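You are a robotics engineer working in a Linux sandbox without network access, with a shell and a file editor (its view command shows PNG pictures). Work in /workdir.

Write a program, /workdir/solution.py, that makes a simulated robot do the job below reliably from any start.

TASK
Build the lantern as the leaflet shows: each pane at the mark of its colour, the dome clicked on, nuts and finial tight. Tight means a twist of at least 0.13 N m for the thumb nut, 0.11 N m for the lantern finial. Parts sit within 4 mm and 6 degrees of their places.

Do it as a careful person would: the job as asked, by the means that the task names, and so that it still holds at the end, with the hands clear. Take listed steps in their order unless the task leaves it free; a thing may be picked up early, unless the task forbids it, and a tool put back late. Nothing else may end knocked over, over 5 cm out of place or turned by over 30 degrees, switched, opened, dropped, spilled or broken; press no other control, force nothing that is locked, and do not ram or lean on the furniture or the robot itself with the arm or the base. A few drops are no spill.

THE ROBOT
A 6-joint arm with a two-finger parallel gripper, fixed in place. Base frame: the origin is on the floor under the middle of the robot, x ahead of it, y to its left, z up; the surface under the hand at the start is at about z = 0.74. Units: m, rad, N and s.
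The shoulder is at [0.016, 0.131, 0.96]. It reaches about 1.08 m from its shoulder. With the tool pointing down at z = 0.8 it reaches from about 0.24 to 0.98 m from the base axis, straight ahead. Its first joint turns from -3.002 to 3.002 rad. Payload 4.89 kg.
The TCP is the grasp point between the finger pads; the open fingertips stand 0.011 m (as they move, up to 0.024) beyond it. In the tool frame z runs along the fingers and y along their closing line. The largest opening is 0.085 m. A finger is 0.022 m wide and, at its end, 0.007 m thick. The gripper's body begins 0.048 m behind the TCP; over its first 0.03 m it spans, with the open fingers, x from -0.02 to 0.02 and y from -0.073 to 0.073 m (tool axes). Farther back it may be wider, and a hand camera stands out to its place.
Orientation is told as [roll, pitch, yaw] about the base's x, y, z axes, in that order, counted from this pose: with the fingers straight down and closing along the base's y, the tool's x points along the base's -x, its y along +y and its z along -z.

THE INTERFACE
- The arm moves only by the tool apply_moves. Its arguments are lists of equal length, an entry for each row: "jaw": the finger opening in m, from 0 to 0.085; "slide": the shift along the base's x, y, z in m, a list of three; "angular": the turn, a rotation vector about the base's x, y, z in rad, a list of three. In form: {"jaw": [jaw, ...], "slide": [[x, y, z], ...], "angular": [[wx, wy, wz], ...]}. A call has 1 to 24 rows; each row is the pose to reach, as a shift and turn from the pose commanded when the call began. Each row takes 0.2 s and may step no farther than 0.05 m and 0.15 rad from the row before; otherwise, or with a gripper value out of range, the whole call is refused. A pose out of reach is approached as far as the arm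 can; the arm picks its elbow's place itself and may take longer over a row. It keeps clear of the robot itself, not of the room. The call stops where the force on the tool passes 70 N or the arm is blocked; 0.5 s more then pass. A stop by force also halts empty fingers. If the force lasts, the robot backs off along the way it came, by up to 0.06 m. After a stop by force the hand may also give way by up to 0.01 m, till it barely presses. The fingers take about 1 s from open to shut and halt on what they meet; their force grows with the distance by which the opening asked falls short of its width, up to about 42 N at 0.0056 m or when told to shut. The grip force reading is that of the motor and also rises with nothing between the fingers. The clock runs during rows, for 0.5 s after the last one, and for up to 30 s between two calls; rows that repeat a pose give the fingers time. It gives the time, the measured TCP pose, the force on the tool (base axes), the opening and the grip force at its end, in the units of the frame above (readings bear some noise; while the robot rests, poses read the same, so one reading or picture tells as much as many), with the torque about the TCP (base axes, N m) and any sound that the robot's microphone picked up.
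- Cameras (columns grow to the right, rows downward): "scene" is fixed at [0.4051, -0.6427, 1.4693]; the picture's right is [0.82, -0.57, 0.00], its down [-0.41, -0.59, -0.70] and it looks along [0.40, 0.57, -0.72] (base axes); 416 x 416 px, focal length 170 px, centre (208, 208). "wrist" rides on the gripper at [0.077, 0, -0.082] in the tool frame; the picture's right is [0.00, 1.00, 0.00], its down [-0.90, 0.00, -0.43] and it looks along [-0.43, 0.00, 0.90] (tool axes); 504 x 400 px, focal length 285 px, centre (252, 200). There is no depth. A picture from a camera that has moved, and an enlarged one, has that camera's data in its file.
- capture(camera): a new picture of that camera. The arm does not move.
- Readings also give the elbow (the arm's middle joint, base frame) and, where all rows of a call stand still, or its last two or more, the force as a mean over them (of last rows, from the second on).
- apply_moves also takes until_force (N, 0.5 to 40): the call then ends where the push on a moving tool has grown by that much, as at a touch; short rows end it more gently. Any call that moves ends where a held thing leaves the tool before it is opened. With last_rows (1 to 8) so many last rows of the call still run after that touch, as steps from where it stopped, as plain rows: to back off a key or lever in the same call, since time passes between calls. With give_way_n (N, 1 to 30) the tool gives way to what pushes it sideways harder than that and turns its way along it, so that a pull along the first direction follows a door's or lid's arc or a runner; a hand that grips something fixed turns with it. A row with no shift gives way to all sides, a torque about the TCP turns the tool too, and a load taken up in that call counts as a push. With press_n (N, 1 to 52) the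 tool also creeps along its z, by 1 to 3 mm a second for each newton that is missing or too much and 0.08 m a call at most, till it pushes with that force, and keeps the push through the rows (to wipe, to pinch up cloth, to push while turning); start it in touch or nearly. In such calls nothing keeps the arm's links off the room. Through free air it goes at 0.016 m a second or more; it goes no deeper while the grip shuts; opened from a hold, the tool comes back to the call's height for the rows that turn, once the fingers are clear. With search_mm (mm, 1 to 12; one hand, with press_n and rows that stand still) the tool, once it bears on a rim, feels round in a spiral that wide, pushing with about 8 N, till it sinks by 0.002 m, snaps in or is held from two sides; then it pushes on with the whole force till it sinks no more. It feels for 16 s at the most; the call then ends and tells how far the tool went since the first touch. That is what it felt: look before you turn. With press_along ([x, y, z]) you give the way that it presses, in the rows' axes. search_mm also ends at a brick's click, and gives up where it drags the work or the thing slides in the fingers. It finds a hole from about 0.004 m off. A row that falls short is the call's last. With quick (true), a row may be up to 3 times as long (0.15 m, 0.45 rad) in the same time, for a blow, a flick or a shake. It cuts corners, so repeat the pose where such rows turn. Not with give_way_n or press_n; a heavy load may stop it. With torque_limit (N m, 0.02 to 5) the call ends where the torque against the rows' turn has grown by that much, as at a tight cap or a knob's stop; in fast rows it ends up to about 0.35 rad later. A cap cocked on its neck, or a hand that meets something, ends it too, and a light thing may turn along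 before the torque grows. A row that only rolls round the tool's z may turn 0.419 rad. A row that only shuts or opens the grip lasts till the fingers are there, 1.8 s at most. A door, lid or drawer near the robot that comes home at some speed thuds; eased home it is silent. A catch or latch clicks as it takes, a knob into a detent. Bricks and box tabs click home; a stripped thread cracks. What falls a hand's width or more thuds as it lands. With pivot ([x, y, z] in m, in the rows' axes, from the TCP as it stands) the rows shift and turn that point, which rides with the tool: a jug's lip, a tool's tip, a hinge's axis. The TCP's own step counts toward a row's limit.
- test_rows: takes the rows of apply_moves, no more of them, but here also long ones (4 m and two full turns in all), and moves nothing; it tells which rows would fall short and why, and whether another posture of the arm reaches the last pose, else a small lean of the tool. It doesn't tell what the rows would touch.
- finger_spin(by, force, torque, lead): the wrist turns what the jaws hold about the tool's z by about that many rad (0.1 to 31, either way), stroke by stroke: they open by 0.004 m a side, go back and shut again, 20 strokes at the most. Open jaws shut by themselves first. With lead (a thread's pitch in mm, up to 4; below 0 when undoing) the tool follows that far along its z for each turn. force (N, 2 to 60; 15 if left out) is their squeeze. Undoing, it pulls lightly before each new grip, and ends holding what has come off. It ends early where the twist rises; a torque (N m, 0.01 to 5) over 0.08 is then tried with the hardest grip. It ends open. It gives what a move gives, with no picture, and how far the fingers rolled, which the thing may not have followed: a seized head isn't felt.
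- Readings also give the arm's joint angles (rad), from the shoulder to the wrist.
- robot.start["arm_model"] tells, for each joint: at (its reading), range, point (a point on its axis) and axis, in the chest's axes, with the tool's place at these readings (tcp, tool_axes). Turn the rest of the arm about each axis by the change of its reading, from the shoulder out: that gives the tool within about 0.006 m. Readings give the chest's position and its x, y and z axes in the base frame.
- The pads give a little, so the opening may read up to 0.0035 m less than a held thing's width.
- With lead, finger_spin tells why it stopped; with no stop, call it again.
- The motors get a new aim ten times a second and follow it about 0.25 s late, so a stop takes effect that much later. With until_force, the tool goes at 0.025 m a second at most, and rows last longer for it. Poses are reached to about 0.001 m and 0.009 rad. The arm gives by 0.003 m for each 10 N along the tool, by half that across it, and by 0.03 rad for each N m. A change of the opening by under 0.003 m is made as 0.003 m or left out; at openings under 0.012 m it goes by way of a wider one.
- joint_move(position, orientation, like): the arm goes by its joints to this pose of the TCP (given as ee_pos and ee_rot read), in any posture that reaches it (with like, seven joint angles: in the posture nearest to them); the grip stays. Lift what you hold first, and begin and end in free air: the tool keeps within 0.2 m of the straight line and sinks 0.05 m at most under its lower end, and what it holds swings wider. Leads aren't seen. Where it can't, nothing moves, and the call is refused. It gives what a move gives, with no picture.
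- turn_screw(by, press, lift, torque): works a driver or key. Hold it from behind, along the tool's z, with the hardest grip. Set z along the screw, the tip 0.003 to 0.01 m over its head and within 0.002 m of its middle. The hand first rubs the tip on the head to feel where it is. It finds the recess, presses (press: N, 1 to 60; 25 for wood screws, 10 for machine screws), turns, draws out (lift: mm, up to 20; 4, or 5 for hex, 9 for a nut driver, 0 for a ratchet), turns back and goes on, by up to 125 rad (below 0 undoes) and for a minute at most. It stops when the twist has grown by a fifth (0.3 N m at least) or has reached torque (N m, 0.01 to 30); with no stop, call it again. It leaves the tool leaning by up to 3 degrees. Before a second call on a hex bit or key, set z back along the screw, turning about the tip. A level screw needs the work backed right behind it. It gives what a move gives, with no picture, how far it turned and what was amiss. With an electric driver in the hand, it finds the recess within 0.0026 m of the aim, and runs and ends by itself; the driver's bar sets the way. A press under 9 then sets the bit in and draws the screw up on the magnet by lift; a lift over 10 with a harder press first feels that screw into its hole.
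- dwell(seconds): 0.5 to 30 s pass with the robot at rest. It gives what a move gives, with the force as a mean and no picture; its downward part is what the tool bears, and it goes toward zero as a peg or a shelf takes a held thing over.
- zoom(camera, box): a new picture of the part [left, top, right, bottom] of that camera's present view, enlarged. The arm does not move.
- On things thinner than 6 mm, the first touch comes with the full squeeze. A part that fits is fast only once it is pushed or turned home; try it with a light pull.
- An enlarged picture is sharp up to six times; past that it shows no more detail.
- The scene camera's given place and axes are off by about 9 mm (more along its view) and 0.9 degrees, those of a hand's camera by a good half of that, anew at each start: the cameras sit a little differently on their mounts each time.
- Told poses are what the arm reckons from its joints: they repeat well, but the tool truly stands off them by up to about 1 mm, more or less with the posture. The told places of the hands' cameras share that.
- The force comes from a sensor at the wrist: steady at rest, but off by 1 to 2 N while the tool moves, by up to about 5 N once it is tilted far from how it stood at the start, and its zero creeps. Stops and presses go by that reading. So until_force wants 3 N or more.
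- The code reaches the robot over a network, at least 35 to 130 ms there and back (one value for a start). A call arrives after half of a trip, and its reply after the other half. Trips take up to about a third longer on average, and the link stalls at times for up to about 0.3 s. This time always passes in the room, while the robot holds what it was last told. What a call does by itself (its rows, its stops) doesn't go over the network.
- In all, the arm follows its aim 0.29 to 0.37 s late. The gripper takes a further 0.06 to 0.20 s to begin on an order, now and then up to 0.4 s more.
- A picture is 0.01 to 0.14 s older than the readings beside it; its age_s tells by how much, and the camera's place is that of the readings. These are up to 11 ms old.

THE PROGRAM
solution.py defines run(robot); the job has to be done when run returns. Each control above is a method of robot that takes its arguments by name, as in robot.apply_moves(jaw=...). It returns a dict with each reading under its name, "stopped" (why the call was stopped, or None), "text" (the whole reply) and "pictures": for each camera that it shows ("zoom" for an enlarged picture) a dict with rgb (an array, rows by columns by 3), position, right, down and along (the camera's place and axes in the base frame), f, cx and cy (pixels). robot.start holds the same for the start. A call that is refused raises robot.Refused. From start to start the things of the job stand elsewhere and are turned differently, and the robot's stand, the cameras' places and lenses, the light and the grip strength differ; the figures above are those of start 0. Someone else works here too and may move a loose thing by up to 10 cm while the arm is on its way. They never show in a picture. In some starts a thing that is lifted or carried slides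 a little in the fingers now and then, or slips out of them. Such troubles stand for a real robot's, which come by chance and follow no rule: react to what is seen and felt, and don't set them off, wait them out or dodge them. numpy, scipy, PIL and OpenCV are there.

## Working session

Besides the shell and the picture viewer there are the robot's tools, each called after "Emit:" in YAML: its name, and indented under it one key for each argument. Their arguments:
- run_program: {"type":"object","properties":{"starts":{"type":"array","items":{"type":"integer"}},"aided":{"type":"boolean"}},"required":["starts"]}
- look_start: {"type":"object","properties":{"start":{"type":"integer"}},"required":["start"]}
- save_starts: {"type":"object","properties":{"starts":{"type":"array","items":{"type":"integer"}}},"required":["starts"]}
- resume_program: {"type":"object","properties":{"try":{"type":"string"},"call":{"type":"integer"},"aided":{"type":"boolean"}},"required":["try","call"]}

Start 0 reads:
time_s: 0.0
ee_pos: [0.5375, 0.3, 1.0687]
ee_rot: [0.0, -0.002, 0.002]
ft_force: [0.0, 0.0, 0.0]
ft_torque: [0.0, 0.0, 0.0]
width: 0.0851
gripper_force: 0.1
joint angles: [0.321, 0.147, 0.0, 1.604, 1.751, 1.571, 0.321]
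elbow: [0.1168, 0.0262, 1.38]
chest position: [-0.0001, -0.0, 0.96]
chest axes: [[1.0, 0.0, 0.0], [0.0, 1.0, 0.0], [0.0, 0.0, 1.0]]
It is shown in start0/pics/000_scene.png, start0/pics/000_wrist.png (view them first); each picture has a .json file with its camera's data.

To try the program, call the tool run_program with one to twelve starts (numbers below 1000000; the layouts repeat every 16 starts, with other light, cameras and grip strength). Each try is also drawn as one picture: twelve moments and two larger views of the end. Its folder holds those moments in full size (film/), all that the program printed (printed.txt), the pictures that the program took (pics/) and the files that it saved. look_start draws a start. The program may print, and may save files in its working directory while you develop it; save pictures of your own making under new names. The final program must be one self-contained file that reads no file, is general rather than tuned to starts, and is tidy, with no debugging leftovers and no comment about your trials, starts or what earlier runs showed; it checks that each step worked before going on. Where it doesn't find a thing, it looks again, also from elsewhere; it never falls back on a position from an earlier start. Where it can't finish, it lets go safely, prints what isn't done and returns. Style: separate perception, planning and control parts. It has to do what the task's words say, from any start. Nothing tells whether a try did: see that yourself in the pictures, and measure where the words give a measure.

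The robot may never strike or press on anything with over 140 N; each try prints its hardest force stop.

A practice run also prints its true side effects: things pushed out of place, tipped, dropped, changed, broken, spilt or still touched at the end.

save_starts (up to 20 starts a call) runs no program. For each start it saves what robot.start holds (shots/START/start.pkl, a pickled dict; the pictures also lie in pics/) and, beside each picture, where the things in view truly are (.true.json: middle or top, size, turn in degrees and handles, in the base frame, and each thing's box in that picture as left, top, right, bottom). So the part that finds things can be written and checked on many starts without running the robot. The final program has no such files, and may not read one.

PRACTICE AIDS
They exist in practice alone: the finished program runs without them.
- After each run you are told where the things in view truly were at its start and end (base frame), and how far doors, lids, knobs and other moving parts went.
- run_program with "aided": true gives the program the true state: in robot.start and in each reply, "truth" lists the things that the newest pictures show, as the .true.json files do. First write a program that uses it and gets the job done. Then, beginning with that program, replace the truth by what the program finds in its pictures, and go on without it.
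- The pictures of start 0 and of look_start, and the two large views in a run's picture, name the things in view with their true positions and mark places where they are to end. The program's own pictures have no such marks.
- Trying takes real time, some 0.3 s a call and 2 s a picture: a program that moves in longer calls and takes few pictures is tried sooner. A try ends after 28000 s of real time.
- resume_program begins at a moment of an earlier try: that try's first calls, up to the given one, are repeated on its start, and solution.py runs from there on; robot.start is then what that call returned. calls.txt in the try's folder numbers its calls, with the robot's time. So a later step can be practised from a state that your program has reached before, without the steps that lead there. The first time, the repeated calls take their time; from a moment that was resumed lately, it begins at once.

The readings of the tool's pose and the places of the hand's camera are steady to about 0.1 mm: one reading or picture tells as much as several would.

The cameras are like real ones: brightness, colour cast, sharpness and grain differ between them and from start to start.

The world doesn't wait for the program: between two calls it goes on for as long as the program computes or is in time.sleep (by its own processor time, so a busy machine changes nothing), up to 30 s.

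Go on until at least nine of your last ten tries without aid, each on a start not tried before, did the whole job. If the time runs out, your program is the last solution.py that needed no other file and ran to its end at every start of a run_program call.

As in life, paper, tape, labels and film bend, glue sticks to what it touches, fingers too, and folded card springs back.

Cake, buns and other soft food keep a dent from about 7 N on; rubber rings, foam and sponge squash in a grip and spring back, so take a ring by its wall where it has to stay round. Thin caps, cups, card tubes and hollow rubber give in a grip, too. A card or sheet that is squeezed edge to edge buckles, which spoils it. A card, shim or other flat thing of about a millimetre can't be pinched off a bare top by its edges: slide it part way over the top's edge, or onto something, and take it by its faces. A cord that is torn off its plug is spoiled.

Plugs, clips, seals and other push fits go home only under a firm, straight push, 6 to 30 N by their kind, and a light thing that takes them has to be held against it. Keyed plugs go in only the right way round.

```bash
cd /workdir; ls -laR . | head -50; cat start0/pics/*.json; nproc; free -g; python3 -V
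```

```text
.:
total 16
drwxr-xr-x  4 agent agent 4096 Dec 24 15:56 .
drwxr-xr-x 22 root  root  4096 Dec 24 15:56 ..
drwxr-xr-x  2 agent agent 4096 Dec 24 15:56 pics
drwxr-xr-x  3 agent agent 4096 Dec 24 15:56 start0

./pics:
total 8
drwxr-xr-x 2 agent agent 4096 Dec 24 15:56 .
drwxr-xr-x 4 agent agent 4096 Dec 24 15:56 ..

./start0:
total 12
drwxr-xr-x 3 agent agent 4096 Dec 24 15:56 .
drwxr-xr-x 4 agent agent 4096 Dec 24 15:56 ..
drwxr-xr-x 2 agent agent 4096 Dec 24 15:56 pics

./start0/pics:
total 644
drwxr-xr-x 2 agent agent   4096 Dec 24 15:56 .
drwxr-xr-x 3 agent agent   4096 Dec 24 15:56 ..
-rw-r--r-- 1 agent agent    198 Jan  1  1970 000_scene.json
-rw-r--r-- 1 agent agent 291076 Jan  1  1970 000_scene.png
-rw-r--r-- 1 agent agent    194 Jan  1  1970 000_wrist.json
-rw-r--r-- 1 agent agent 347827 Jan  1  1970 000_wrist.png
{"position": [0.4051, -0.6427, 1.4693], "right": [0.8232, -0.5677, 0.0], "down": [-0.4068, -0.5898, -0.6976], "along": [0.396, 0.5743, -0.7165], "f": 170.4, "cx": 208.0, "cy": 208.0, "age_s": 0.038}{"position": [0.4606, 0.2995, 1.1493], "right": [-0.0023, 1.0, -0.0002], "down": [0.902, 0.0022, 0.4317], "along": [0.4317, 0.0008, -0.902], "f": 284.7, "cx": 252.0, "cy": 200.0, "age_s": 0.036}2
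               total        used        free      shared  buff/cache   available
Mem:               3           0           3           0           0           3
Swap:              0           0           0
Python 3.13.15
```

View /workdir/start0/pics/000_scene.png

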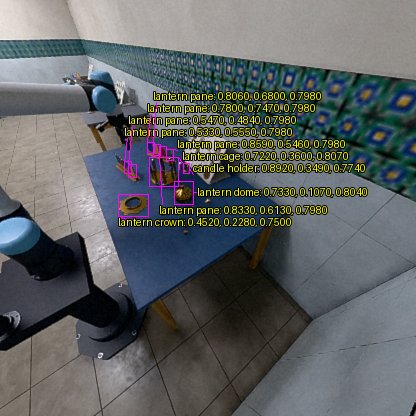

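View /workdir/start0/pics/000_wrist.png

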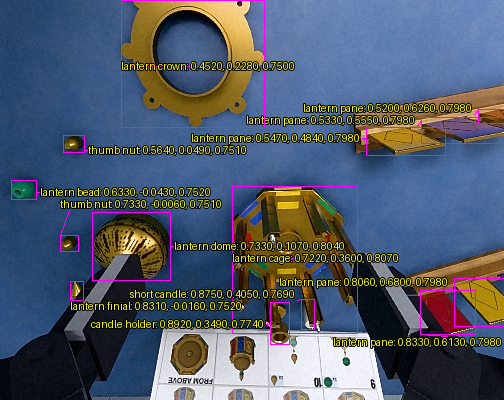

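Emit:
save_starts:
  starts: [0,1,2,3,4,5,6,7,8,9,10,11,12,13,14,15]

```text
shots/0: start.pkl, pics/000_scene.true.json, pics/000_wrist.true.json
shots/1: start.pkl, pics/000_scene.true.json, pics/000_wrist.true.json
shots/2: start.pkl, pics/000_scene.true.json, pics/000_wrist.true.json
shots/3: start.pkl, pics/000_scene.true.json, pics/000_wrist.true.json
shots/4: start.pkl, pics/000_scene.true.json, pics/000_wrist.true.json
shots/5: start.pkl, pics/000_scene.true.json, pics/000_wrist.true.json
shots/6: start.pkl, pics/000_scene.true.json, pics/000_wrist.true.json
shots/7: start.pkl, pics/000_scene.true.json, pics/000_wrist.true.json
shots/8: start.pkl, pics/000_scene.true.json, pics/000_wrist.true.json
shots/9: start.pkl, pics/000_scene.true.json, pics/000_wrist.true.json
shots/10: start.pkl, pics/000_scene.true.json, pics/000_wrist.true.json
shots/11: start.pkl, pics/000_scene.true.json, pics/000_wrist.true.json
shots/12: start.pkl, pics/000_scene.true.json, pics/000_wrist.true.json
shots/13: start.pkl, pics/000_scene.true.json, pics/000_wrist.true.json
shots/14: start.pkl, pics/000_scene.true.json, pics/000_wrist.true.json
shots/15: start.pkl, pics/000_scene.true.json, pics/000_wrist.true.json
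```

Emit:
look_start:
  start: 1

```text
time_s: 0.0
ee_pos: [0.3073, 0.536, 1.0358]
ee_rot: [0.002, 0.0, 0.002]
ft_force: [0.0, 0.0, 0.0]
ft_torque: [0.0, 0.0, 0.0]
width: 0.0853
gripper_force: 0.0
joint angles: [0.909, 0.225, 0.0, 1.595, 1.822, 1.571, 0.908]
elbow: [0.1129, 0.0789, 1.3738]
chest position: [-0.0001, 0.0002, 0.9599]
chest axes: [[1.0, 0.0004, 0.0], [-0.0004, 1.0, 0.0], [0.0, 0.0, 1.0]]
pictures: runs/002_start1/pics/000_scene.png, runs/002_start1/pics/000_wrist.png
```

```bash
cd /workdir; ls -R shots/0 runs; cat shots/0/pics/*.true.json; python3 -c "
import pickle
d=pickle.load(open('shots/0/start.pkl','rb'))
for k,v in d.items():
    if k=='pictures':
        for c,p in v.items(): print(c,{a:(b if a!='rgb' else b.shape) for a,b in p.items()})
    else: print(k,v)
"; pip list 2>/dev/null
```

```text
runs:
002_start1

runs/002_start1:
pics

runs/002_start1/pics:
000_scene.json
000_scene.png
000_wrist.json
000_wrist.png

shots/0:
pics
start.pkl

shots/0/pics:
000_scene.json
000_scene.png
000_scene.true.json
000_wrist.json
000_wrist.png
000_wrist.true.json
{"time_s": 0.0, "things": [{"name": "lantern cage", "centre": [0.722, 0.36, 0.807], "size": [0.177, 0.177, 0.135], "yaw": -88.0, "tilt": 0, "foot_top_z": [0.74, 0.875], "box": [149, 157, 178, 186]}, {"name": "lantern pane", "centre": [0.52, 0.626, 0.798], "size": [0.004, 0.052, 0.1], "yaw": 11.0, "tilt": 0, "foot_top_z": [0.748, 0.848]}, {"name": "lantern pane", "centre": [0.533, 0.555, 0.798], "size": [0.004, 0.052, 0.1], "yaw": 11.0, "tilt": 0, "foot_top_z": [0.748, 0.848], "box": [124, 161, 131, 173]}, {"name": "lantern pane", "centre": [0.547, 0.484, 0.798], "size": [0.004, 0.052, 0.1], "yaw": 11.0, "tilt": 0, "foot_top_z": [0.748, 0.848], "box": [128, 164, 136, 177]}, {"name": "lantern pane", "centre":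 [0.78, 0.747, 0.798], "size": [0.004, 0.052, 0.1], "yaw": 21.0, "tilt": 0, "foot_top_z": [0.748, 0.848], "box": [147, 142, 154, 153]}, {"name": "lantern pane", "centre": [0.806, 0.68, 0.798], "size": [0.004, 0.052, 0.1], "yaw": 21.0, "tilt": 0, "foot_top_z": [0.748, 0.848], "box": [153, 144, 160, 155]}, {"name": "lantern pane", "centre": [0.833, 0.613, 0.798], "size": [0.004, 0.052, 0.1], "yaw": 21.0, "tilt": 0, "foot_top_z": [0.748, 0.848], "box": [159, 146, 166, 157]}, {"name": "lantern pane", "centre": [0.859, 0.546, 0.798], "size": [0.004, 0.052, 0.1], "yaw": 21.0, "tilt": 0, "foot_top_z": [0.748, 0.848], "box": [166, 149, 173, 160]}, {"name": "candle holder", "centre": [0.892, 0.349, 0.774], "size": [0.033, 0.033, 0.068], "yaw": 17.0, "tilt": 0, "foot_top_z": [0.74, 0.808], "box": [183, 163, 189, 173]}, {"name": "short candle", "centre": [0.875, 0.405, 0.769], "size": [0.02, 0.02, 0.058], "yaw": -165.0, "tilt": 0, "foot_top_z": [0.74, 0.798]}, {"name": "lantern crown", "centre": [0.452, 0.228, 0.75], "size": [0.174, 0.174, 0.02], "yaw": 19.0, "tilt": 0, "foot_top_z": [0.74, 0.76], "box": [118, 194, 148, 216]}, {"name": "lantern bead", "centre": [0.633, -0.043, 0.752], "size": [0.028, 0.028, 0.024], "yaw": -38.0, "tilt": 0, "foot_top_z": [0.74, 0.764]}, {"name": "thumb nut", "centre": [0.564, 0.049, 0.751], "size": [0.02, 0.02, 0.023], "yaw": 30.0, "tilt": 0, "foot_top_z": [0.74, 0.763]}, {"name": "thumb nut", "centre": [0.733, -0.006, 0.751], "size": [0.02, 0.02, 0.023], "yaw": 25.0, "tilt": 0, "foot_top_z": [0.74, 0.763]}, {"name": "lantern dome", "centre": [0.733, 0.107, 0.804], "size": [0.118, 0.118, 0.129], "yaw": -123.0, "tilt": 0, "foot_top_z": [0.74, 0.869], "box": [174, 181, 193, 204]}, {"name": "lantern finial", "centre": [0.831, -0.016, 0.752], "size": [0.024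, 0.024, 0.036], "yaw": -177.0, "tilt": 90, "foot_top_z": [0.74, 0.764]}]}{"time_s": 0.0, "things": [{"name": "lantern cage", "centre": [0.722, 0.36, 0.807], "size": [0.177, 0.177, 0.135], "yaw": -88.0, "tilt": 0, "foot_top_z": [0.74, 0.875], "box": [232, 186, 357, 333]}, {"name": "lantern pane", "centre": [0.52, 0.626, 0.798], "size": [0.004, 0.052, 0.1], "yaw": 11.0, "tilt": 0, "foot_top_z": [0.748, 0.848], "box": [478, 109, 504, 123]}, {"name": "lantern pane", "centre": [0.533, 0.555, 0.798], "size": [0.004, 0.052, 0.1], "yaw": 11.0, "tilt": 0, "foot_top_z": [0.748, 0.848], "box": [421, 117, 504, 143]}, {"name": "lantern pane", "centre": [0.547, 0.484, 0.798], "size": [0.004, 0.052, 0.1], "yaw": 11.0, "tilt": 0, "foot_top_z": [0.748, 0.848], "box": [366, 127, 445, 155]}, {"name": "lantern pane", "centre": [0.78, 0.747, 0.798], "size": [0.004, 0.052, 0.1], "yaw": 21.0, "tilt": 0, "foot_top_z": [0.748, 0.848]}, {"name": "lantern pane", "centre": [0.806, 0.68, 0.798], "size": [0.004, 0.052, 0.1], "yaw": 21.0, "tilt": 0, "foot_top_z": [0.748, 0.848], "box": [454, 278, 504, 326]}, {"name": "lantern pane", "centre": [0.833, 0.613, 0.798], "size": [0.004, 0.052, 0.1], "yaw": 21.0, "tilt": 0, "foot_top_z": [0.748, 0.848], "box": [420, 290, 475, 334]}, {"name": "lantern pane", "centre": [0.859, 0.546, 0.798], "size": [0.004, 0.052, 0.1], "yaw": 21.0, "tilt": 0, "foot_top_z": [0.748, 0.848]}, {"name": "candle holder", "centre": [0.892, 0.349, 0.774], "size": [0.033, 0.033, 0.068], "yaw": 17.0, "tilt": 0, "foot_top_z": [0.74, 0.808], "box": [270, 302, 289, 344]}, {"name": "short candle", "centre": [0.875, 0.405, 0.769], "size": [0.02, 0.02, 0.058], "yaw": -165.0, "tilt": 0, "foot_top_z": [0.74, 0.798], "box": [301, 299, 314, 329]}, {"name": "lantern crown", "centre": [0.452, 0.228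, 0.75], "size": [0.174, 0.174, 0.02], "yaw": 19.0, "tilt": 0, "foot_top_z": [0.74, 0.76], "box": [121, 0, 264, 127]}, {"name": "lantern bead", "centre": [0.633, -0.043, 0.752], "size": [0.028, 0.028, 0.024], "yaw": -38.0, "tilt": 0, "foot_top_z": [0.74, 0.764], "box": [11, 180, 36, 199]}, {"name": "thumb nut", "centre": [0.564, 0.049, 0.751], "size": [0.02, 0.02, 0.023], "yaw": 30.0, "tilt": 0, "foot_top_z": [0.74, 0.763], "box": [63, 135, 84, 152]}, {"name": "thumb nut", "centre": [0.733, -0.006, 0.751], "size": [0.02, 0.02, 0.023], "yaw": 25.0, "tilt": 0, "foot_top_z": [0.74, 0.763], "box": [60, 235, 78, 251]}, {"name": "lantern dome", "centre": [0.733, 0.107, 0.804], "size": [0.118, 0.118, 0.129], "yaw": -123.0, "tilt": 0, "foot_top_z": [0.74, 0.869], "box": [92, 212, 170, 280]}, {"name": "lantern finial", "centre": [0.831, -0.016, 0.752], "size": [0.024, 0.024, 0.036], "yaw": -177.0, "tilt": 90, "foot_top_z": [0.74, 0.764], "box": [70, 281, 83, 300]}]}stopped None
text time_s: 0.0
ee_pos: [0.5375, 0.3, 1.0687]
ee_rot: [0.0, -0.002, 0.002]
ft_force: [0.0, 0.0, 0.0]
ft_torque: [0.0, 0.0, 0.0]
width: 0.0851
gripper_force: 0.1
joint angles: [0.321, 0.147, 0.0, 1.604, 1.751, 1.571, 0.321]
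elbow: [0.1168, 0.0262, 1.38]
chest position: [-0.0001, -0.0, 0.96]
chest axes: [[1.0, 0.0, 0.0], [0.0, 1.0, 0.0], [0.0, 0.0, 1.0]]
time_s 0.0
ee_pos [0.5375, 0.3, 1.0687]
ee_rot [0.0, -0.002, 0.002]
ft_force [0.0, 0.0, 0.0]
ft_torque [0.0, 0.0, 0.0]
width 0.0851
gripper_force 0.1
joint angles [0.321, 0.147, 0.0, 1.604, 1.751, 1.571, 0.321]
elbow [0.1168, 0.0262, 1.38]
chest position [-0.0001, -0.0, 0.96]
chest axes [[1.0, 0.0, 0.0], [0.0, 1.0, 0.0], [0.0, 0.0, 1.0]]
scene {'position': array([ 0.4051, -0.6427,  1.4693]), 'right': array([ 0.8232, -0.5677,  0.    ]), 'down': array([-0.4068, -0.5898, -0.6976]), 'along': array([ 0.396 ,  0.5743, -0.7165]), 'f': 170.4, 'cx': 208.0, 'cy': 208.0, 'age_s': 0.038, 'rgb': (416, 416, 3)}
wrist {'position': array([0.4606, 0.2995, 1.1493]), 'right': array([-2.3e-03,  1.0e+00, -2.0e-04]), 'down': array([0.902 , 0.0022, 0.4317]), 'along': array([ 4.317e-01,  8.000e-04, -9.020e-01]), 'f': 284.7, 'cx': 252.0, 'cy': 200.0, 'age_s': 0.036, 'rgb': (400, 504, 3)}
arm_model {'at': [0.32132, 0.14608, 0.0, 1.60378, 1.75126, 1.57132, 0.32027], 'range': [[-2.96706, 2.96706], [-1.65806, 1.95477], [0.0, 0.0], [0.03491, 2.86234], [-1.15192, 4.76475], [-2.96706, 2.96706], [-3.05433, 3.05433]], 'point': [[0.06, 0.0, 0.0], [0.0164, 0.1309, 0.0], [0.0164, 0.1309, 0.0], [0.1165, 0.0262, 0.4205], [0.4825, 0.148, 0.3506], [0.4424, 0.2685, 0.3506], [0.5374, 0.3, 0.2508]], 'axis': [[0.0, 0.0, 1.0], [-0.3157, 0.9488, 0.0], [0.0, 0.0, 0.0], [-0.3157, 0.9488, 0.0], [0.3157, -0.9488, 0.0], [-0.9488, -0.3157, -0.0014], [0.0015, 0.0, -1.0]], 'slides': [False, False, False, False, False, False, False], 'tcp': [0.5376, 0.3, 0.1087], 'tool_axes': [[-1.0, -0.0009, -0.0015], [-0.0009, 1.0, 0.0], [0.0015, 0.0, -1.0]]}
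```

View /workdir/runs/002_start1/pics/000_wrist.png

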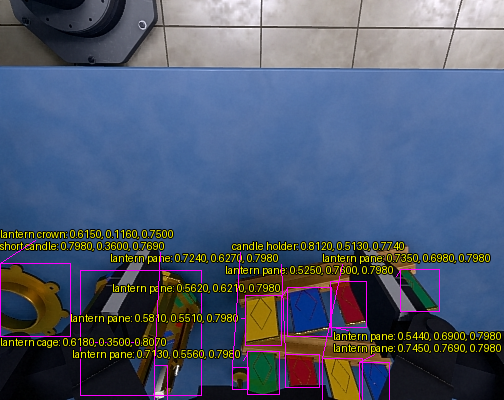

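```bash
cd /workdir; mkdir -p dev; cat > dev/layouts.py <<'E'
import pickle, json, numpy as np, cv2
ims=[];ims2=[]
for s in range(16):
    d=pickle.load(open(f'shots/{s}/start.pkl','rb'))
    th={}
    for c in('scene','wrist'):
        for t in json.load(open(f'shots/{s}/pics/000_{c}.true.json'))['things']:
            th[(t['name'],tuple(t['centre']))]=t
    print('---',s,d['ee_pos'],d['ee_rot'],d['pictures']['scene']['position'],d['pictures']['scene']['f'],d['pictures']['wrist']['f'], d['pictures']['wrist']['rgb'].shape, [l for l in d['text'].split('\n') if 'chest pos' in l])
    for t in th.values(): print('  ',t['name'],t['centre'],t['size'],t['yaw'],t['tilt'],t['foot_top_z'],[k for k in t if k not in('name','centre','size','yaw','tilt','foot_top_z','box')] or '')
    ims.append(cv2.resize(d['pictures']['wrist']['rgb'],(504,400)));ims2.append(cv2.resize(d['pictures']['scene']['rgb'],(416,416)))
for n,I in(('w',ims),('s',ims2)):
    cv2.imwrite(f'dev/m_{n}.png',np.vstack([np.hstack(I[i*4:i*4+4]) for i in range(4)])[:,:,::-1])
E
python3 dev/layouts.py
```

```text
--- 0 [0.5375, 0.3, 1.0687] [0.0, -0.002, 0.002] [ 0.4051 -0.6427  1.4693] 170.4 284.7 (400, 504, 3) ['chest position: [-0.0001, -0.0, 0.96]']
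   lantern cage [0.722, 0.36, 0.807] [0.177, 0.177, 0.135] -88.0 0 [0.74, 0.875] 
   lantern pane [0.52, 0.626, 0.798] [0.004, 0.052, 0.1] 11.0 0 [0.748, 0.848] 
   lantern pane [0.533, 0.555, 0.798] [0.004, 0.052, 0.1] 11.0 0 [0.748, 0.848] 
   lantern pane [0.547, 0.484, 0.798] [0.004, 0.052, 0.1] 11.0 0 [0.748, 0.848] 
   lantern pane [0.78, 0.747, 0.798] [0.004, 0.052, 0.1] 21.0 0 [0.748, 0.848] 
   lantern pane [0.806, 0.68, 0.798] [0.004, 0.052, 0.1] 21.0 0 [0.748, 0.848] 
   lantern pane [0.833, 0.613, 0.798] [0.004, 0.052, 0.1] 21.0 0 [0.748, 0.848] 
   lantern pane [0.859, 0.546, 0.798] [0.004, 0.052, 0.1] 21.0 0 [0.748, 0.848] 
   candle holder [0.892, 0.349, 0.774] [0.033, 0.033, 0.068] 17.0 0 [0.74, 0.808] 
   short candle [0.875, 0.405, 0.769] [0.02, 0.02, 0.058] -165.0 0 [0.74, 0.798] 
   lantern crown [0.452, 0.228, 0.75] [0.174, 0.174, 0.02] 19.0 0 [0.74, 0.76] 
   lantern bead [0.633, -0.043, 0.752] [0.028, 0.028, 0.024] -38.0 0 [0.74, 0.764] 
   thumb nut [0.564, 0.049, 0.751] [0.02, 0.02, 0.023] 30.0 0 [0.74, 0.763] 
   thumb nut [0.733, -0.006, 0.751] [0.02, 0.02, 0.023] 25.0 0 [0.74, 0.763] 
   lantern dome [0.733, 0.107, 0.804] [0.118, 0.118, 0.129] -123.0 0 [0.74, 0.869] 
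   lantern finial [0.831, -0.016, 0.752] [0.024, 0.024, 0.036] -177.0 90 [0.74, 0.764] 
--- 1 [0.3073, 0.536, 1.0358] [0.002, 0.0, 0.002] [ 0.2239 -0.4889  1.3137] 174.8 284.7 (400, 504, 3) ['chest position: [-0.0001, 0.0002, 0.9599]']
   lantern cage [0.618, 0.35, 0.807] [0.177, 0.177, 0.135] -111.0 0 [0.74, 0.875] 
   lantern pane [0.525, 0.76, 0.798] [0.004, 0.052, 0.1] 15.0 0 [0.748, 0.848] 
   lantern pane [0.544, 0.69, 0.798] [0.004, 0.052, 0.1] 15.0 0 [0.748, 0.848] 
   lantern pane [0.562, 0.621, 0.798] [0.004, 0.052, 0.1] 15.0 0 [0.748, 0.848] 
   lantern pane [0.581, 0.551, 0.798] [0.004, 0.052, 0.1] 15.0 0 [0.748, 0.848] 
   lantern pane [0.745, 0.769, 0.798] [0.004, 0.052, 0.1] -9.0 0 [0.748, 0.848] 
   lantern pane [0.735, 0.698, 0.798] [0.004, 0.052, 0.1] -9.0 0 [0.748, 0.848] 
   lantern pane [0.724, 0.627, 0.798] [0.004, 0.052, 0.1] -9.0 0 [0.748, 0.848] 
   lantern pane [0.713, 0.556, 0.798] [0.004, 0.052, 0.1] -9.0 0 [0.748, 0.848] 
   candle holder [0.812, 0.513, 0.774] [0.033, 0.033, 0.068] 178.0 0 [0.74, 0.808] 
   short candle [0.798, 0.36, 0.769] [0.02, 0.02, 0.058] -21.0 0 [0.74, 0.798] 
   lantern crown [0.615, 0.116, 0.75] [0.174, 0.174, 0.02] -86.0 0 [0.74, 0.76] 
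   lantern bead [0.652, -0.14, 0.752] [0.028, 0.028, 0.024] 62.0 0 [0.74, 0.764] 
   thumb nut [0.456, -0.069, 0.751] [0.02, 0.02, 0.023] -158.0 0 [0.74, 0.763] 
   thumb nut [0.53, -0.143, 0.751] [0.02, 0.02, 0.023] 174.0 0 [0.74, 0.763] 
   thumb nut [0.646, -0.055, 0.751] [0.02, 0.02, 0.023] -99.0 0 [0.74, 0.763] 
--- 2 [0.0838, 0.5958, 1.0786] [0.0, -0.001, -0.002] [ 0.2192 -0.641   1.4695] 169.3 284.7 (400, 504, 3) ['chest position: [-0.0002, 0.0, 0.96]']
   lantern cage [0.378, 0.447, 0.807] [0.177, 0.177, 0.135] -51.0 0 [0.74, 0.875] 
   lantern pane [0.157, 0.752, 0.798] [0.004, 0.052, 0.1] 30.0 0 [0.748, 0.848] 
   lantern pane [0.193, 0.69, 0.798] [0.004, 0.052, 0.1] 30.0 0 [0.748, 0.848] 
   lantern pane [0.229, 0.627, 0.798] [0.004, 0.052, 0.1] 30.0 0 [0.748, 0.848] 
   lantern pane [0.265, 0.565, 0.798] [0.004, 0.052, 0.1] 30.0 0 [0.748, 0.848] 
   lantern pane [0.2, 0.85, 0.798] [0.004, 0.052, 0.1] 70.0 0 [0.748, 0.848] 
   lantern pane [0.268, 0.826, 0.798] [0.004, 0.052, 0.1] 70.0 0 [0.748, 0.848] 
   lantern pane [0.335, 0.801, 0.798] [0.004, 0.052, 0.1] 70.0 0 [0.748, 0.848] 
   lantern pane [0.403, 0.777, 0.798] [0.004, 0.052, 0.1] 70.0 0 [0.748, 0.848] 
   candle holder [0.559, 0.557, 0.774] [0.033, 0.033, 0.068] 61.0 0 [0.74, 0.808] 
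   short candle [0.487, 0.599, 0.769] [0.02, 0.02, 0.058] 58.0 0 [0.74, 0.798] 
   lantern crown [0.569, 0.258, 0.75] [0.174, 0.174, 0.02] -59.0 0 [0.74, 0.76] 
   lantern bead [0.556, 0.475, 0.752] [0.028, 0.028, 0.024] 5.0 0 [0.74, 0.764] 
   lantern dome [0.769, 0.46, 0.804] [0.118, 0.118, 0.129] -53.0 0 [0.74, 0.869] 
   lantern finial [0.659, 0.392, 0.752] [0.024, 0.024, 0.036] 98.0 90 [0.74, 0.764] 
   pane holder [0.211, 0.658, 0.755] [0.288, 0.056, 0.03] -60.0 0 [0.74, 0.77] 
--- 3 [0.5625, 0.0715, 1.0744] [0.0, 0.0, 0.002] [0.4086 0.4954 1.3036] 153.1 284.7 (400, 504, 3) ['chest position: [-0.0001, -0.0, 0.9601]']
   lantern cage [0.589, 0.354, 0.807] [0.177, 0.177, 0.135] -108.0 0 [0.74, 0.875] 
   lantern pane [0.569, 0.74, 0.798] [0.004, 0.052, 0.1] 2.0 0 [0.748, 0.848] 
   lantern pane [0.572, 0.668, 0.798] [0.004, 0.052, 0.1] 2.0 0 [0.748, 0.848] 
   lantern pane [0.574, 0.596, 0.798] [0.004, 0.052, 0.1] 2.0 0 [0.748, 0.848] 
   lantern pane [0.577, 0.524, 0.798] [0.004, 0.052, 0.1] 2.0 0 [0.748, 0.848] 
   lantern pane [0.699, 0.796, 0.798] [0.004, 0.052, 0.1] -8.0 0 [0.748, 0.848] 
   lantern pane [0.688, 0.725, 0.798] [0.004, 0.052, 0.1] -8.0 0 [0.748, 0.848] 
   lantern pane [0.678, 0.654, 0.798] [0.004, 0.052, 0.1] -8.0 0 [0.748, 0.848] 
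   lantern pane [0.667, 0.582, 0.798] [0.004, 0.052, 0.1] -8.0 0 [0.748, 0.848] 
   candle holder [0.388, 0.395, 0.774] [0.033, 0.033, 0.068] -170.0 0 [0.74, 0.808] 
   short candle [0.892, -0.072, 0.769] [0.02, 0.02, 0.058] -35.0 0 [0.74, 0.798] 
   lantern crown [0.578, 0.12, 0.75] [0.174, 0.174, 0.02] -83.0 0 [0.74, 0.76] 
   lantern bead [0.723, -0.009, 0.752] [0.028, 0.028, 0.024] 133.0 0 [0.74, 0.764] 
   thumb nut [0.54, -0.041, 0.751] [0.02, 0.02, 0.023] -102.0 0 [0.74, 0.763] 
   thumb nut [0.359, 0.037, 0.751] [0.02, 0.02, 0.023] -159.0 0 [0.74, 0.763] 
   thumb nut [0.635, -0.007, 0.751] [0.02, 0.02, 0.023] 168.0 0 [0.74, 0.763] 
--- 4 [0.487, -0.2707, 1.0603] [-0.002, 0.0, -0.004] [0.4054 0.644  1.4685] 185.0 284.7 (400, 504, 3) ['chest position: [0.0, -0.0002, 0.9598]']
   lantern cage [0.553, 0.26, 0.807] [0.177, 0.177, 0.135] -87.0 0 [0.74, 0.875] 
   lantern pane [0.629, 0.654, 0.798] [0.004, 0.052, 0.1] 3.0 0 [0.748, 0.848] 
   lantern pane [0.632, 0.582, 0.798] [0.004, 0.052, 0.1] 3.0 0 [0.748, 0.848] 
   lantern pane [0.636, 0.51, 0.798] [0.004, 0.052, 0.1] 3.0 0 [0.748, 0.848] 
   lantern pane [0.639, 0.438, 0.798] [0.004, 0.052, 0.1] 3.0 0 [0.748, 0.848] 
   lantern pane [0.767, 0.553, 0.798] [0.004, 0.052, 0.1] 20.0 0 [0.748, 0.848] 
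   lantern pane [0.792, 0.485, 0.798] [0.004, 0.052, 0.1] 20.0 0 [0.748, 0.848] 
   lantern pane [0.816, 0.417, 0.798] [0.004, 0.052, 0.1] 20.0 0 [0.748, 0.848] 
   lantern pane [0.841, 0.349, 0.798] [0.004, 0.052, 0.1] 20.0 0 [0.748, 0.848] 
   candle holder [0.493, 0.407, 0.774] [0.033, 0.033, 0.068] 68.0 0 [0.74, 0.808] 
   short candle [0.731, 0.097, 0.769] [0.02, 0.02, 0.058] -133.0 0 [0.74, 0.798] 
   lantern crown [0.534, 0.013, 0.75] [0.174, 0.174, 0.02] 136.0 0 [0.74, 0.76] 
   lantern bead [0.919, -0.147, 0.752] [0.028, 0.028, 0.024] 34.0 0 [0.74, 0.764] 
   thumb nut [0.578, -0.158, 0.751] [0.02, 0.02, 0.023] -13.0 0 [0.74, 0.763] 
   thumb nut [0.765, -0.245, 0.751] [0.02, 0.02, 0.023] 37.0 0 [0.74, 0.763] 
   thumb nut [0.676, -0.162, 0.751] [0.02, 0.02, 0.023] 140.0 0 [0.74, 0.763] 
--- 5 [0.5382, 0.1561, 1.0787] [0.002, -0.002, 0.0] [ 0.2262 -0.6428  1.4699] 182.8 284.7 (400, 504, 3) ['chest position: [0.0001, 0.0001, 0.9601]']
   lantern cage [0.597, 0.103, 0.807] [0.177, 0.177, 0.135] -11.0 0 [0.74, 0.875] 
   lantern pane [0.565, 0.486, 0.798] [0.004, 0.052, 0.1] 8.0 0 [0.748, 0.848] 
   lantern pane [0.576, 0.414, 0.798] [0.004, 0.052, 0.1] 8.0 0 [0.748, 0.848] 
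   lantern pane [0.586, 0.343, 0.798] [0.004, 0.052, 0.1] 8.0 0 [0.748, 0.848] 
   lantern pane [0.597, 0.272, 0.798] [0.004, 0.052, 0.1] 8.0 0 [0.748, 0.848] 
   lantern pane [0.814, 0.538, 0.798] [0.004, 0.052, 0.1] -10.0 0 [0.748, 0.848] 
   lantern pane [0.802, 0.467, 0.798] [0.004, 0.052, 0.1] -10.0 0 [0.748, 0.848] 
   lantern pane [0.79, 0.396, 0.798] [0.004, 0.052, 0.1] -10.0 0 [0.748, 0.848] 
   lantern pane [0.778, 0.325, 0.798] [0.004, 0.052, 0.1] -10.0 0 [0.748, 0.848] 
   candle holder [0.753, 0.202, 0.774] [0.033, 0.033, 0.068] 154.0 0 [0.74, 0.808] 
   short candle [0.666, -0.032, 0.769] [0.02, 0.02, 0.058] -162.0 0 [0.74, 0.798] 
   lantern crown [0.494, -0.129, 0.75] [0.174, 0.174, 0.02] -102.0 0 [0.74, 0.76] 
   thumb nut [0.638, -0.128, 0.751] [0.02, 0.02, 0.023] -123.0 0 [0.74, 0.763] 
   thumb nut [0.644, -0.215, 0.751] [0.02, 0.02, 0.023] -166.0 0 [0.74, 0.763] 
   lantern dome [0.824, -0.042, 0.804] [0.118, 0.118, 0.129] -110.0 0 [0.74, 0.869] 
   lantern finial [0.798, -0.252, 0.752] [0.024, 0.024, 0.036] -84.0 90 [0.74, 0.764] 
--- 6 [0.4343, -0.0081, 1.0196] [0.0, 0.0, 0.001] [0.2276 0.6452 1.4694] 155.3 284.7 (400, 504, 3) ['chest position: [0.0002, -0.0001, 0.9599]']
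   lantern cage [0.52, 0.344, 0.807] [0.177, 0.177, 0.135] -174.0 0 [0.74, 0.875] 
   lantern pane [0.502, 0.742, 0.798] [0.004, 0.052, 0.1] -13.0 0 [0.748, 0.848] 
   lantern pane [0.486, 0.672, 0.798] [0.004, 0.052, 0.1] -13.0 0 [0.748, 0.848] 
   lantern pane [0.469, 0.602, 0.798] [0.004, 0.052, 0.1] -13.0 0 [0.748, 0.848] 
   lantern pane [0.453, 0.531, 0.798] [0.004, 0.052, 0.1] -13.0 0 [0.748, 0.848] 
   lantern pane [0.66, 0.777, 0.798] [0.004, 0.052, 0.1] -8.0 0 [0.748, 0.848] 
   lantern pane [0.65, 0.705, 0.798] [0.004, 0.052, 0.1] -8.0 0 [0.748, 0.848] 
   lantern pane [0.639, 0.634, 0.798] [0.004, 0.052, 0.1] -8.0 0 [0.748, 0.848] 
   lantern pane [0.629, 0.563, 0.798] [0.004, 0.052, 0.1] -8.0 0 [0.748, 0.848] 
   candle holder [0.767, 0.527, 0.774] [0.033, 0.033, 0.068] -44.0 0 [0.74, 0.808] 
   lantern crown [0.631, 0.137, 0.75] [0.174, 0.174, 0.02] -88.0 0 [0.74, 0.76] 
   lantern bead [0.793, -0.004, 0.752] [0.028, 0.028, 0.024] -42.0 0 [0.74, 0.764] 
   thumb nut [0.468, 0.1, 0.751] [0.02, 0.02, 0.023] -39.0 0 [0.74, 0.763] 
   thumb nut [0.665, -0.071, 0.751] [0.02, 0.02, 0.023] -36.0 0 [0.74, 0.763] 
   thumb nut [0.671, 0.0, 0.751] [0.02, 0.02, 0.023] 39.0 0 [0.74, 0.763] 
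   thumb nut [0.744, -0.06, 0.751] [0.02, 0.02, 0.023] -132.0 0 [0.74, 0.763] 
--- 7 [0.462, 0.1992, 1.0368] [0.0, 0.0, 0.0] [ 0.4053 -0.4927  1.3094] 175.5 284.7 (400, 504, 3) ['chest position: [0.0, 0.0001, 0.9599]']
   lantern cage [0.61, 0.025, 0.807] [0.177, 0.177, 0.135] -177.0 0 [0.74, 0.875] 
   lantern pane [0.619, 0.437, 0.798] [0.004, 0.052, 0.1] -19.0 0 [0.748, 0.848] 
   lantern pane [0.596, 0.369, 0.798] [0.004, 0.052, 0.1] -19.0 0 [0.748, 0.848] 
   lantern pane [0.572, 0.301, 0.798] [0.004, 0.052, 0.1] -19.0 0 [0.748, 0.848] 
   lantern pane [0.549, 0.233, 0.798] [0.004, 0.052, 0.1] -19.0 0 [0.748, 0.848] 
   lantern pane [0.734, 0.471, 0.798] [0.004, 0.052, 0.1] -2.0 0 [0.748, 0.848] 
   lantern pane [0.732, 0.399, 0.798] [0.004, 0.052, 0.1] -2.0 0 [0.748, 0.848] 
   lantern pane [0.73, 0.327, 0.798] [0.004, 0.052, 0.1] -2.0 0 [0.748, 0.848] 
   lantern pane [0.728, 0.255, 0.798] [0.004, 0.052, 0.1] -2.0 0 [0.748, 0.848] 
   candle holder [0.781, 0.159, 0.774] [0.033, 0.033, 0.068] -162.0 0 [0.74, 0.808] 
   short candle [0.781, -0.433, 0.769] [0.02, 0.02, 0.058] 125.0 0 [0.74, 0.798] 
   lantern crown [0.667, -0.194, 0.75] [0.174, 0.174, 0.02] -84.0 0 [0.74, 0.76] 
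   lantern bead [0.853, 0.029, 0.752] [0.028, 0.028, 0.024] 44.0 0 [0.74, 0.764] 
   thumb nut [0.479, -0.29, 0.751] [0.02, 0.02, 0.023] 72.0 0 [0.74, 0.763] 
   thumb nut [0.572, -0.352, 0.751] [0.02, 0.02, 0.023] -83.0 0 [0.74, 0.763] 
   thumb nut [0.698, -0.36, 0.751] [0.02, 0.02, 0.023] -76.0 0 [0.74, 0.763] 
--- 8 [0.6165, -0.082, 1.0496] [-0.002, 0.0, 0.0] [0.2269 0.4956 1.4687] 204.9 284.7 (400, 504, 3) ['chest position: [0.0, -0.0001, 0.9598]']
   lantern cage [0.733, 0.321, 0.807] [0.177, 0.177, 0.135] -88.0 0 [0.74, 0.875] 
   lantern pane [0.569, 0.581, 0.798] [0.004, 0.052, 0.1] -15.0 0 [0.748, 0.848] 
   lantern pane [0.551, 0.512, 0.798] [0.004, 0.052, 0.1] -15.0 0 [0.748, 0.848] 
   lantern pane [0.532, 0.442, 0.798] [0.004, 0.052, 0.1] -15.0 0 [0.748, 0.848] 
   lantern pane [0.514, 0.373, 0.798] [0.004, 0.052, 0.1] -15.0 0 [0.748, 0.848] 
   lantern pane [0.763, 0.704, 0.798] [0.004, 0.052, 0.1] -19.0 0 [0.748, 0.848] 
   lantern pane [0.74, 0.636, 0.798] [0.004, 0.052, 0.1] -19.0 0 [0.748, 0.848] 
   lantern pane [0.717, 0.567, 0.798] [0.004, 0.052, 0.1] -19.0 0 [0.748, 0.848] 
   lantern pane [0.694, 0.499, 0.798] [0.004, 0.052, 0.1] -19.0 0 [0.748, 0.848] 
   candle holder [0.879, 0.295, 0.774] [0.033, 0.033, 0.068] 83.0 0 [0.74, 0.808] 
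   short candle [0.609, 0.219, 0.769] [0.02, 0.02, 0.058] -4.0 0 [0.74, 0.798] 
   lantern crown [0.715, 0.07, 0.75] [0.174, 0.174, 0.02] -33.0 0 [0.74, 0.76] 
   thumb nut [0.518, -0.077, 0.751] [0.02, 0.02, 0.023] 27.0 0 [0.74, 0.763] 
   thumb nut [0.679, -0.105, 0.751] [0.02, 0.02, 0.023] 69.0 0 [0.74, 0.763] 
   thumb nut [0.627, -0.103, 0.751] [0.02, 0.02, 0.023] 104.0 0 [0.74, 0.763] 
   thumb nut [0.776, -0.192, 0.751] [0.02, 0.02, 0.023] 120.0 0 [0.74, 0.763] 
--- 9 [0.5414, -0.0742, 1.0411] [0.0, 0.0, 0.0] [0.2261 0.6436 1.4692] 160.2 284.7 (400, 504, 3) ['chest position: [0.0001, -0.0, 0.9599]']
   lantern cage [0.696, 0.364, 0.807] [0.177, 0.177, 0.135] 85.0 0 [0.74, 0.875] 
   lantern pane [0.473, 0.696, 0.798] [0.004, 0.052, 0.1] 6.0 0 [0.748, 0.848] 
   lantern pane [0.48, 0.624, 0.798] [0.004, 0.052, 0.1] 6.0 0 [0.748, 0.848] 
   lantern pane [0.488, 0.552, 0.798] [0.004, 0.052, 0.1] 6.0 0 [0.748, 0.848] 
   lantern pane [0.495, 0.481, 0.798] [0.004, 0.052, 0.1] 6.0 0 [0.748, 0.848] 
   lantern pane [0.596, 0.773, 0.798] [0.004, 0.052, 0.1] 19.0 0 [0.748, 0.848] 
   lantern pane [0.619, 0.705, 0.798] [0.004, 0.052, 0.1] 19.0 0 [0.748, 0.848] 
   lantern pane [0.642, 0.637, 0.798] [0.004, 0.052, 0.1] 19.0 0 [0.748, 0.848] 
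   lantern pane [0.665, 0.569, 0.798] [0.004, 0.052, 0.1] 19.0 0 [0.748, 0.848] 
   candle holder [0.802, 0.571, 0.774] [0.033, 0.033, 0.068] -58.0 0 [0.74, 0.808] 
   short candle [0.748, 0.585, 0.769] [0.02, 0.02, 0.058] -179.0 0 [0.74, 0.798] 
   lantern crown [0.558, 0.114, 0.75] [0.174, 0.174, 0.02] -110.0 0 [0.74, 0.76] 
   lantern bead [0.488, -0.038, 0.752] [0.028, 0.028, 0.024] -90.0 0 [0.74, 0.764] 
   thumb nut [0.6, -0.06, 0.751] [0.02, 0.02, 0.023] 52.0 0 [0.74, 0.763] 
   thumb nut [0.557, -0.139, 0.751] [0.02, 0.02, 0.023] -26.0 0 [0.74, 0.763] 
   thumb nut [0.602, -0.104, 0.751] [0.02, 0.02, 0.023] 154.0 0 [0.74, 0.763] 
--- 10 [0.3949, 0.2096, 1.0968] [0.0, -0.003, -0.003] [0.2277 0.4978 1.3085] 159.3 284.7 (400, 504, 3) ['chest position: [-0.0, 0.0, 0.96]']
   lantern cage [0.662, 0.29, 0.807] [0.177, 0.177, 0.135] -176.0 0 [0.74, 0.875] 
   lantern pane [0.461, 0.703, 0.798] [0.004, 0.052, 0.1] 24.0 0 [0.748, 0.848] 
   lantern pane [0.49, 0.637, 0.798] [0.004, 0.052, 0.1] 24.0 0 [0.748, 0.848] 
   lantern pane [0.519, 0.571, 0.798] [0.004, 0.052, 0.1] 24.0 0 [0.748, 0.848] 
   lantern pane [0.548, 0.506, 0.798] [0.004, 0.052, 0.1] 24.0 0 [0.748, 0.848] 
   lantern pane [0.643, 0.746, 0.798] [0.004, 0.052, 0.1] 13.0 0 [0.748, 0.848] 
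   lantern pane [0.659, 0.676, 0.798] [0.004, 0.052, 0.1] 13.0 0 [0.748, 0.848] 
   lantern pane [0.675, 0.606, 0.798] [0.004, 0.052, 0.1] 13.0 0 [0.748, 0.848] 
   lantern pane [0.691, 0.536, 0.798] [0.004, 0.052, 0.1] 13.0 0 [0.748, 0.848] 
   candle holder [0.835, 0.633, 0.774] [0.033, 0.033, 0.068] 102.0 0 [0.74, 0.808] 
   short candle [0.682, 0.466, 0.769] [0.02, 0.02, 0.058] 4.0 0 [0.74, 0.798] 
   lantern crown [0.633, 0.068, 0.75] [0.174, 0.174, 0.02] -86.0 0 [0.74, 0.76] 
   lantern bead [0.95, 0.007, 0.752] [0.028, 0.028, 0.024] 54.0 0 [0.74, 0.764] 
   thumb nut [0.374, 0.012, 0.751] [0.02, 0.02, 0.023] -52.0 0 [0.74, 0.763] 
   thumb nut [0.506, -0.026, 0.751] [0.02, 0.02, 0.023] 21.0 0 [0.74, 0.763] 
   thumb nut [0.544, -0.078, 0.751] [0.02, 0.02, 0.023] 133.0 0 [0.74, 0.763] 
--- 11 [0.4868, 0.3511, 1.0109] [0.0, 0.002, 0.002] [ 0.2274 -0.6397  1.317 ] 159.3 284.7 (400, 504, 3) ['chest position: [-0.0, 0.0002, 0.96]']
   lantern cage [0.637, 0.384, 0.807] [0.177, 0.177, 0.135] -98.0 0 [0.74, 0.875] 
   lantern pane [0.435, 0.582, 0.798] [0.004, 0.052, 0.1] -15.0 0 [0.748, 0.848] 
   lantern pane [0.417, 0.513, 0.798] [0.004, 0.052, 0.1] -15.0 0 [0.748, 0.848] 
   lantern pane [0.792, 0.76, 0.798] [0.004, 0.052, 0.1] -18.0 0 [0.748, 0.848] 
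   lantern pane [0.769, 0.691, 0.798] [0.004, 0.052, 0.1] -18.0 0 [0.748, 0.848] 
   candle holder [0.559, 0.519, 0.774] [0.033, 0.033, 0.068] -12.0 0 [0.74, 0.808] 
   short candle [0.449, 0.429, 0.769] [0.02, 0.02, 0.058] -177.0 0 [0.74, 0.798] 
   lantern crown [0.511, 0.161, 0.75] [0.174, 0.174, 0.02] -103.0 0 [0.74, 0.76] 
   lantern bead [0.799, 0.006, 0.752] [0.028, 0.028, 0.024] -129.0 0 [0.74, 0.764] 
   lantern dome [0.722, 0.168, 0.804] [0.118, 0.118, 0.129] -120.0 0 [0.74, 0.869] 
   pane holder [0.444, 0.617, 0.755] [0.288, 0.056, 0.03] -105.0 0 [0.74, 0.77] 
--- 12 [0.4724, 0.2089, 1.0791] [0.0, -0.002, 0.001] [0.0561 0.6499 1.4673] 154.7 284.7 (400, 504, 3) ['chest position: [-0.0, -0.0001, 0.9601]']
   lantern cage [0.35, 0.558, 0.807] [0.177, 0.177, 0.135] -129.0 0 [0.74, 0.875] 
   lantern pane [-0.035, 0.725, 0.798] [0.004, 0.052, 0.1] 61.0 0 [0.748, 0.848] 
   lantern pane [0.028, 0.69, 0.798] [0.004, 0.052, 0.1] 61.0 0 [0.748, 0.848] 
   lantern pane [0.089, 0.892, 0.798] [0.004, 0.052, 0.1] 37.0 0 [0.748, 0.848] 
   lantern pane [0.133, 0.835, 0.798] [0.004, 0.052, 0.1] 37.0 0 [0.748, 0.848] 
   lantern pane [0.176, 0.777, 0.798] [0.004, 0.052, 0.1] 37.0 0 [0.748, 0.848] 
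   lantern pane [0.219, 0.72, 0.798] [0.004, 0.052, 0.1] 37.0 0 [0.748, 0.848] 
   candle holder [0.407, 0.888, 0.774] [0.033, 0.033, 0.068] 74.0 0 [0.74, 0.808] 
   short candle [0.276, 0.387, 0.769] [0.02, 0.02, 0.058] 47.0 0 [0.74, 0.798] 
   lantern crown [0.543, 0.4, 0.75] [0.174, 0.174, 0.02] 40.0 0 [0.74, 0.76] 
   lantern bead [0.757, 0.175, 0.752] [0.028, 0.028, 0.024] -9.0 0 [0.74, 0.764] 
   thumb nut [0.512, 0.19, 0.751] [0.02, 0.02, 0.023] 89.0 0 [0.74, 0.763] 
   thumb nut [0.61, 0.292, 0.751] [0.02, 0.02, 0.023] -24.0 0 [0.74, 0.763] 
   thumb nut [0.739, 0.384, 0.751] [0.02, 0.02, 0.023] -78.0 0 [0.74, 0.763] 
   thumb nut [0.708, 0.26, 0.751] [0.02, 0.02, 0.023] -113.0 0 [0.74, 0.763] 
   lantern dome [0.564, 0.63, 0.804] [0.118, 0.118, 0.129] -45.0 0 [0.74, 0.869] 
--- 13 [0.5501, 0.1079, 1.0624] [0.0, 0.0, 0.0] [ 0.0554 -0.4898  1.4729] 192.4 284.7 (400, 504, 3) ['chest position: [-0.0001, -0.0, 0.9599]']
   lantern cage [0.643, 0.366, 0.807] [0.177, 0.177, 0.135] -89.0 0 [0.74, 0.875] 
   lantern pane [0.467, 0.711, 0.798] [0.004, 0.052, 0.1] 9.0 0 [0.748, 0.848] 
   lantern pane [0.478, 0.64, 0.798] [0.004, 0.052, 0.1] 9.0 0 [0.748, 0.848] 
   lantern pane [0.49, 0.569, 0.798] [0.004, 0.052, 0.1] 9.0 0 [0.748, 0.848] 
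   lantern pane [0.502, 0.498, 0.798] [0.004, 0.052, 0.1] 9.0 0 [0.748, 0.848] 
   lantern pane [0.604, 0.746, 0.798] [0.004, 0.052, 0.1] -1.0 0 [0.748, 0.848] 
   lantern pane [0.603, 0.674, 0.798] [0.004, 0.052, 0.1] -1.0 0 [0.748, 0.848] 
   lantern pane [0.602, 0.602, 0.798] [0.004, 0.052, 0.1] -1.0 0 [0.748, 0.848] 
   lantern pane [0.602, 0.53, 0.798] [0.004, 0.052, 0.1] -1.0 0 [0.748, 0.848] 
   candle holder [0.702, 0.623, 0.774] [0.033, 0.033, 0.068] 125.0 0 [0.74, 0.808] 
   short candle [0.505, 0.318, 0.769] [0.02, 0.02, 0.058] 33.0 0 [0.74, 0.798] 
   lantern crown [0.39, 0.173, 0.75] [0.174, 0.174, 0.02] -4.0 0 [0.74, 0.76] 
   lantern bead [0.822, -0.046, 0.752] [0.028, 0.028, 0.024] -161.0 0 [0.74, 0.764] 
   thumb nut [0.556, 0.025, 0.751] [0.02, 0.02, 0.023] 109.0 0 [0.74, 0.763] 
   thumb nut [0.497, 0.012, 0.751] [0.02, 0.02, 0.023] -166.0 0 [0.74, 0.763] 
   thumb nut [0.596, -0.034, 0.751] [0.02, 0.02, 0.023] -107.0 0 [0.74, 0.763] 
--- 14 [0.5485, 0.1136, 1.0209] [0.0, 0.0, 0.0] [0.0564 0.5016 1.3076] 139.4 284.7 (400, 504, 3) ['chest position: [0.0002, 0.0001, 0.9602]']
   lantern cage [0.385, 0.463, 0.807] [0.177, 0.177, 0.135] -42.0 0 [0.74, 0.875] 
   lantern pane [0.09, 0.742, 0.798] [0.004, 0.052, 0.1] 48.0 0 [0.748, 0.848] 
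   lantern pane [0.143, 0.694, 0.798] [0.004, 0.052, 0.1] 48.0 0 [0.748, 0.848] 
   lantern pane [0.197, 0.645, 0.798] [0.004, 0.052, 0.1] 48.0 0 [0.748, 0.848] 
   lantern pane [0.25, 0.597, 0.798] [0.004, 0.052, 0.1] 48.0 0 [0.748, 0.848] 
   lantern pane [0.263, 0.86, 0.798] [0.004, 0.052, 0.1] 35.0 0 [0.748, 0.848] 
   lantern pane [0.304, 0.801, 0.798] [0.004, 0.052, 0.1] 35.0 0 [0.748, 0.848] 
   lantern pane [0.345, 0.742, 0.798] [0.004, 0.052, 0.1] 35.0 0 [0.748, 0.848] 
   lantern pane [0.386, 0.682, 0.798] [0.004, 0.052, 0.1] 35.0 0 [0.748, 0.848] 
   candle holder [0.562, 0.567, 0.774] [0.033, 0.033, 0.068] 29.0 0 [0.74, 0.808] 
   short candle [0.532, 0.617, 0.769] [0.02, 0.02, 0.058] -153.0 0 [0.74, 0.798] 
   lantern crown [0.501, 0.253, 0.75] [0.174, 0.174, 0.02] 17.0 0 [0.74, 0.76] 
   lantern bead [0.879, 0.168, 0.752] [0.028, 0.028, 0.024] -2.0 0 [0.74, 0.764] 
   thumb nut [0.563, 0.071, 0.751] [0.02, 0.02, 0.023] -48.0 0 [0.74, 0.763] 
   thumb nut [0.739, 0.298, 0.751] [0.02, 0.02, 0.023] -61.0 0 [0.74, 0.763] 
   thumb nut [0.656, 0.154, 0.751] [0.02, 0.02, 0.023] -76.0 0 [0.74, 0.763] 
--- 15 [0.6197, 0.1267, 1.0573] [0.0, 0.0, -0.002] [ 0.2259 -0.4932  1.4694] 180.4 284.7 (400, 504, 3) ['chest position: [0.0001, -0.0002, 0.9599]']
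   lantern cage [0.761, 0.45, 0.807] [0.177, 0.177, 0.135] 90.0 0 [0.74, 0.875] 
   lantern pane [0.52, 0.819, 0.798] [0.004, 0.052, 0.1] 18.0 0 [0.748, 0.848] 
   lantern pane [0.541, 0.75, 0.798] [0.004, 0.052, 0.1] 18.0 0 [0.748, 0.848] 
   lantern pane [0.563, 0.681, 0.798] [0.004, 0.052, 0.1] 18.0 0 [0.748, 0.848] 
   lantern pane [0.585, 0.613, 0.798] [0.004, 0.052, 0.1] 18.0 0 [0.748, 0.848] 
   short candle [0.76, 0.321, 0.769] [0.02, 0.02, 0.058] 37.0 0 [0.74, 0.798] 
   lantern crown [0.48, 0.339, 0.75] [0.174, 0.174, 0.02] 37.0 0 [0.74, 0.76] 
   lantern bead [0.802, 0.077, 0.752] [0.028, 0.028, 0.024] 111.0 0 [0.74, 0.764] 
   thumb nut [0.53, 0.027, 0.751] [0.02, 0.02, 0.023] -143.0 0 [0.74, 0.763] 
   thumb nut [0.598, 0.069, 0.751] [0.02, 0.02, 0.023] -167.0 0 [0.74, 0.763] 
   thumb nut [0.739, 0.166, 0.751] [0.02, 0.02, 0.023] -80.0 0 [0.74, 0.763] 
   thumb nut [0.744, 0.066, 0.751] [0.02, 0.02, 0.023] -41.0 0 [0.74, 0.763] 
   lantern dome [0.883, 0.217, 0.804] [0.118, 0.118, 0.129] -5.0 0 [0.74, 0.869] 
   lantern finial [0.814, -0.006, 0.752] [0.024, 0.024, 0.036] 15.0 90 [0.74, 0.764] 
```

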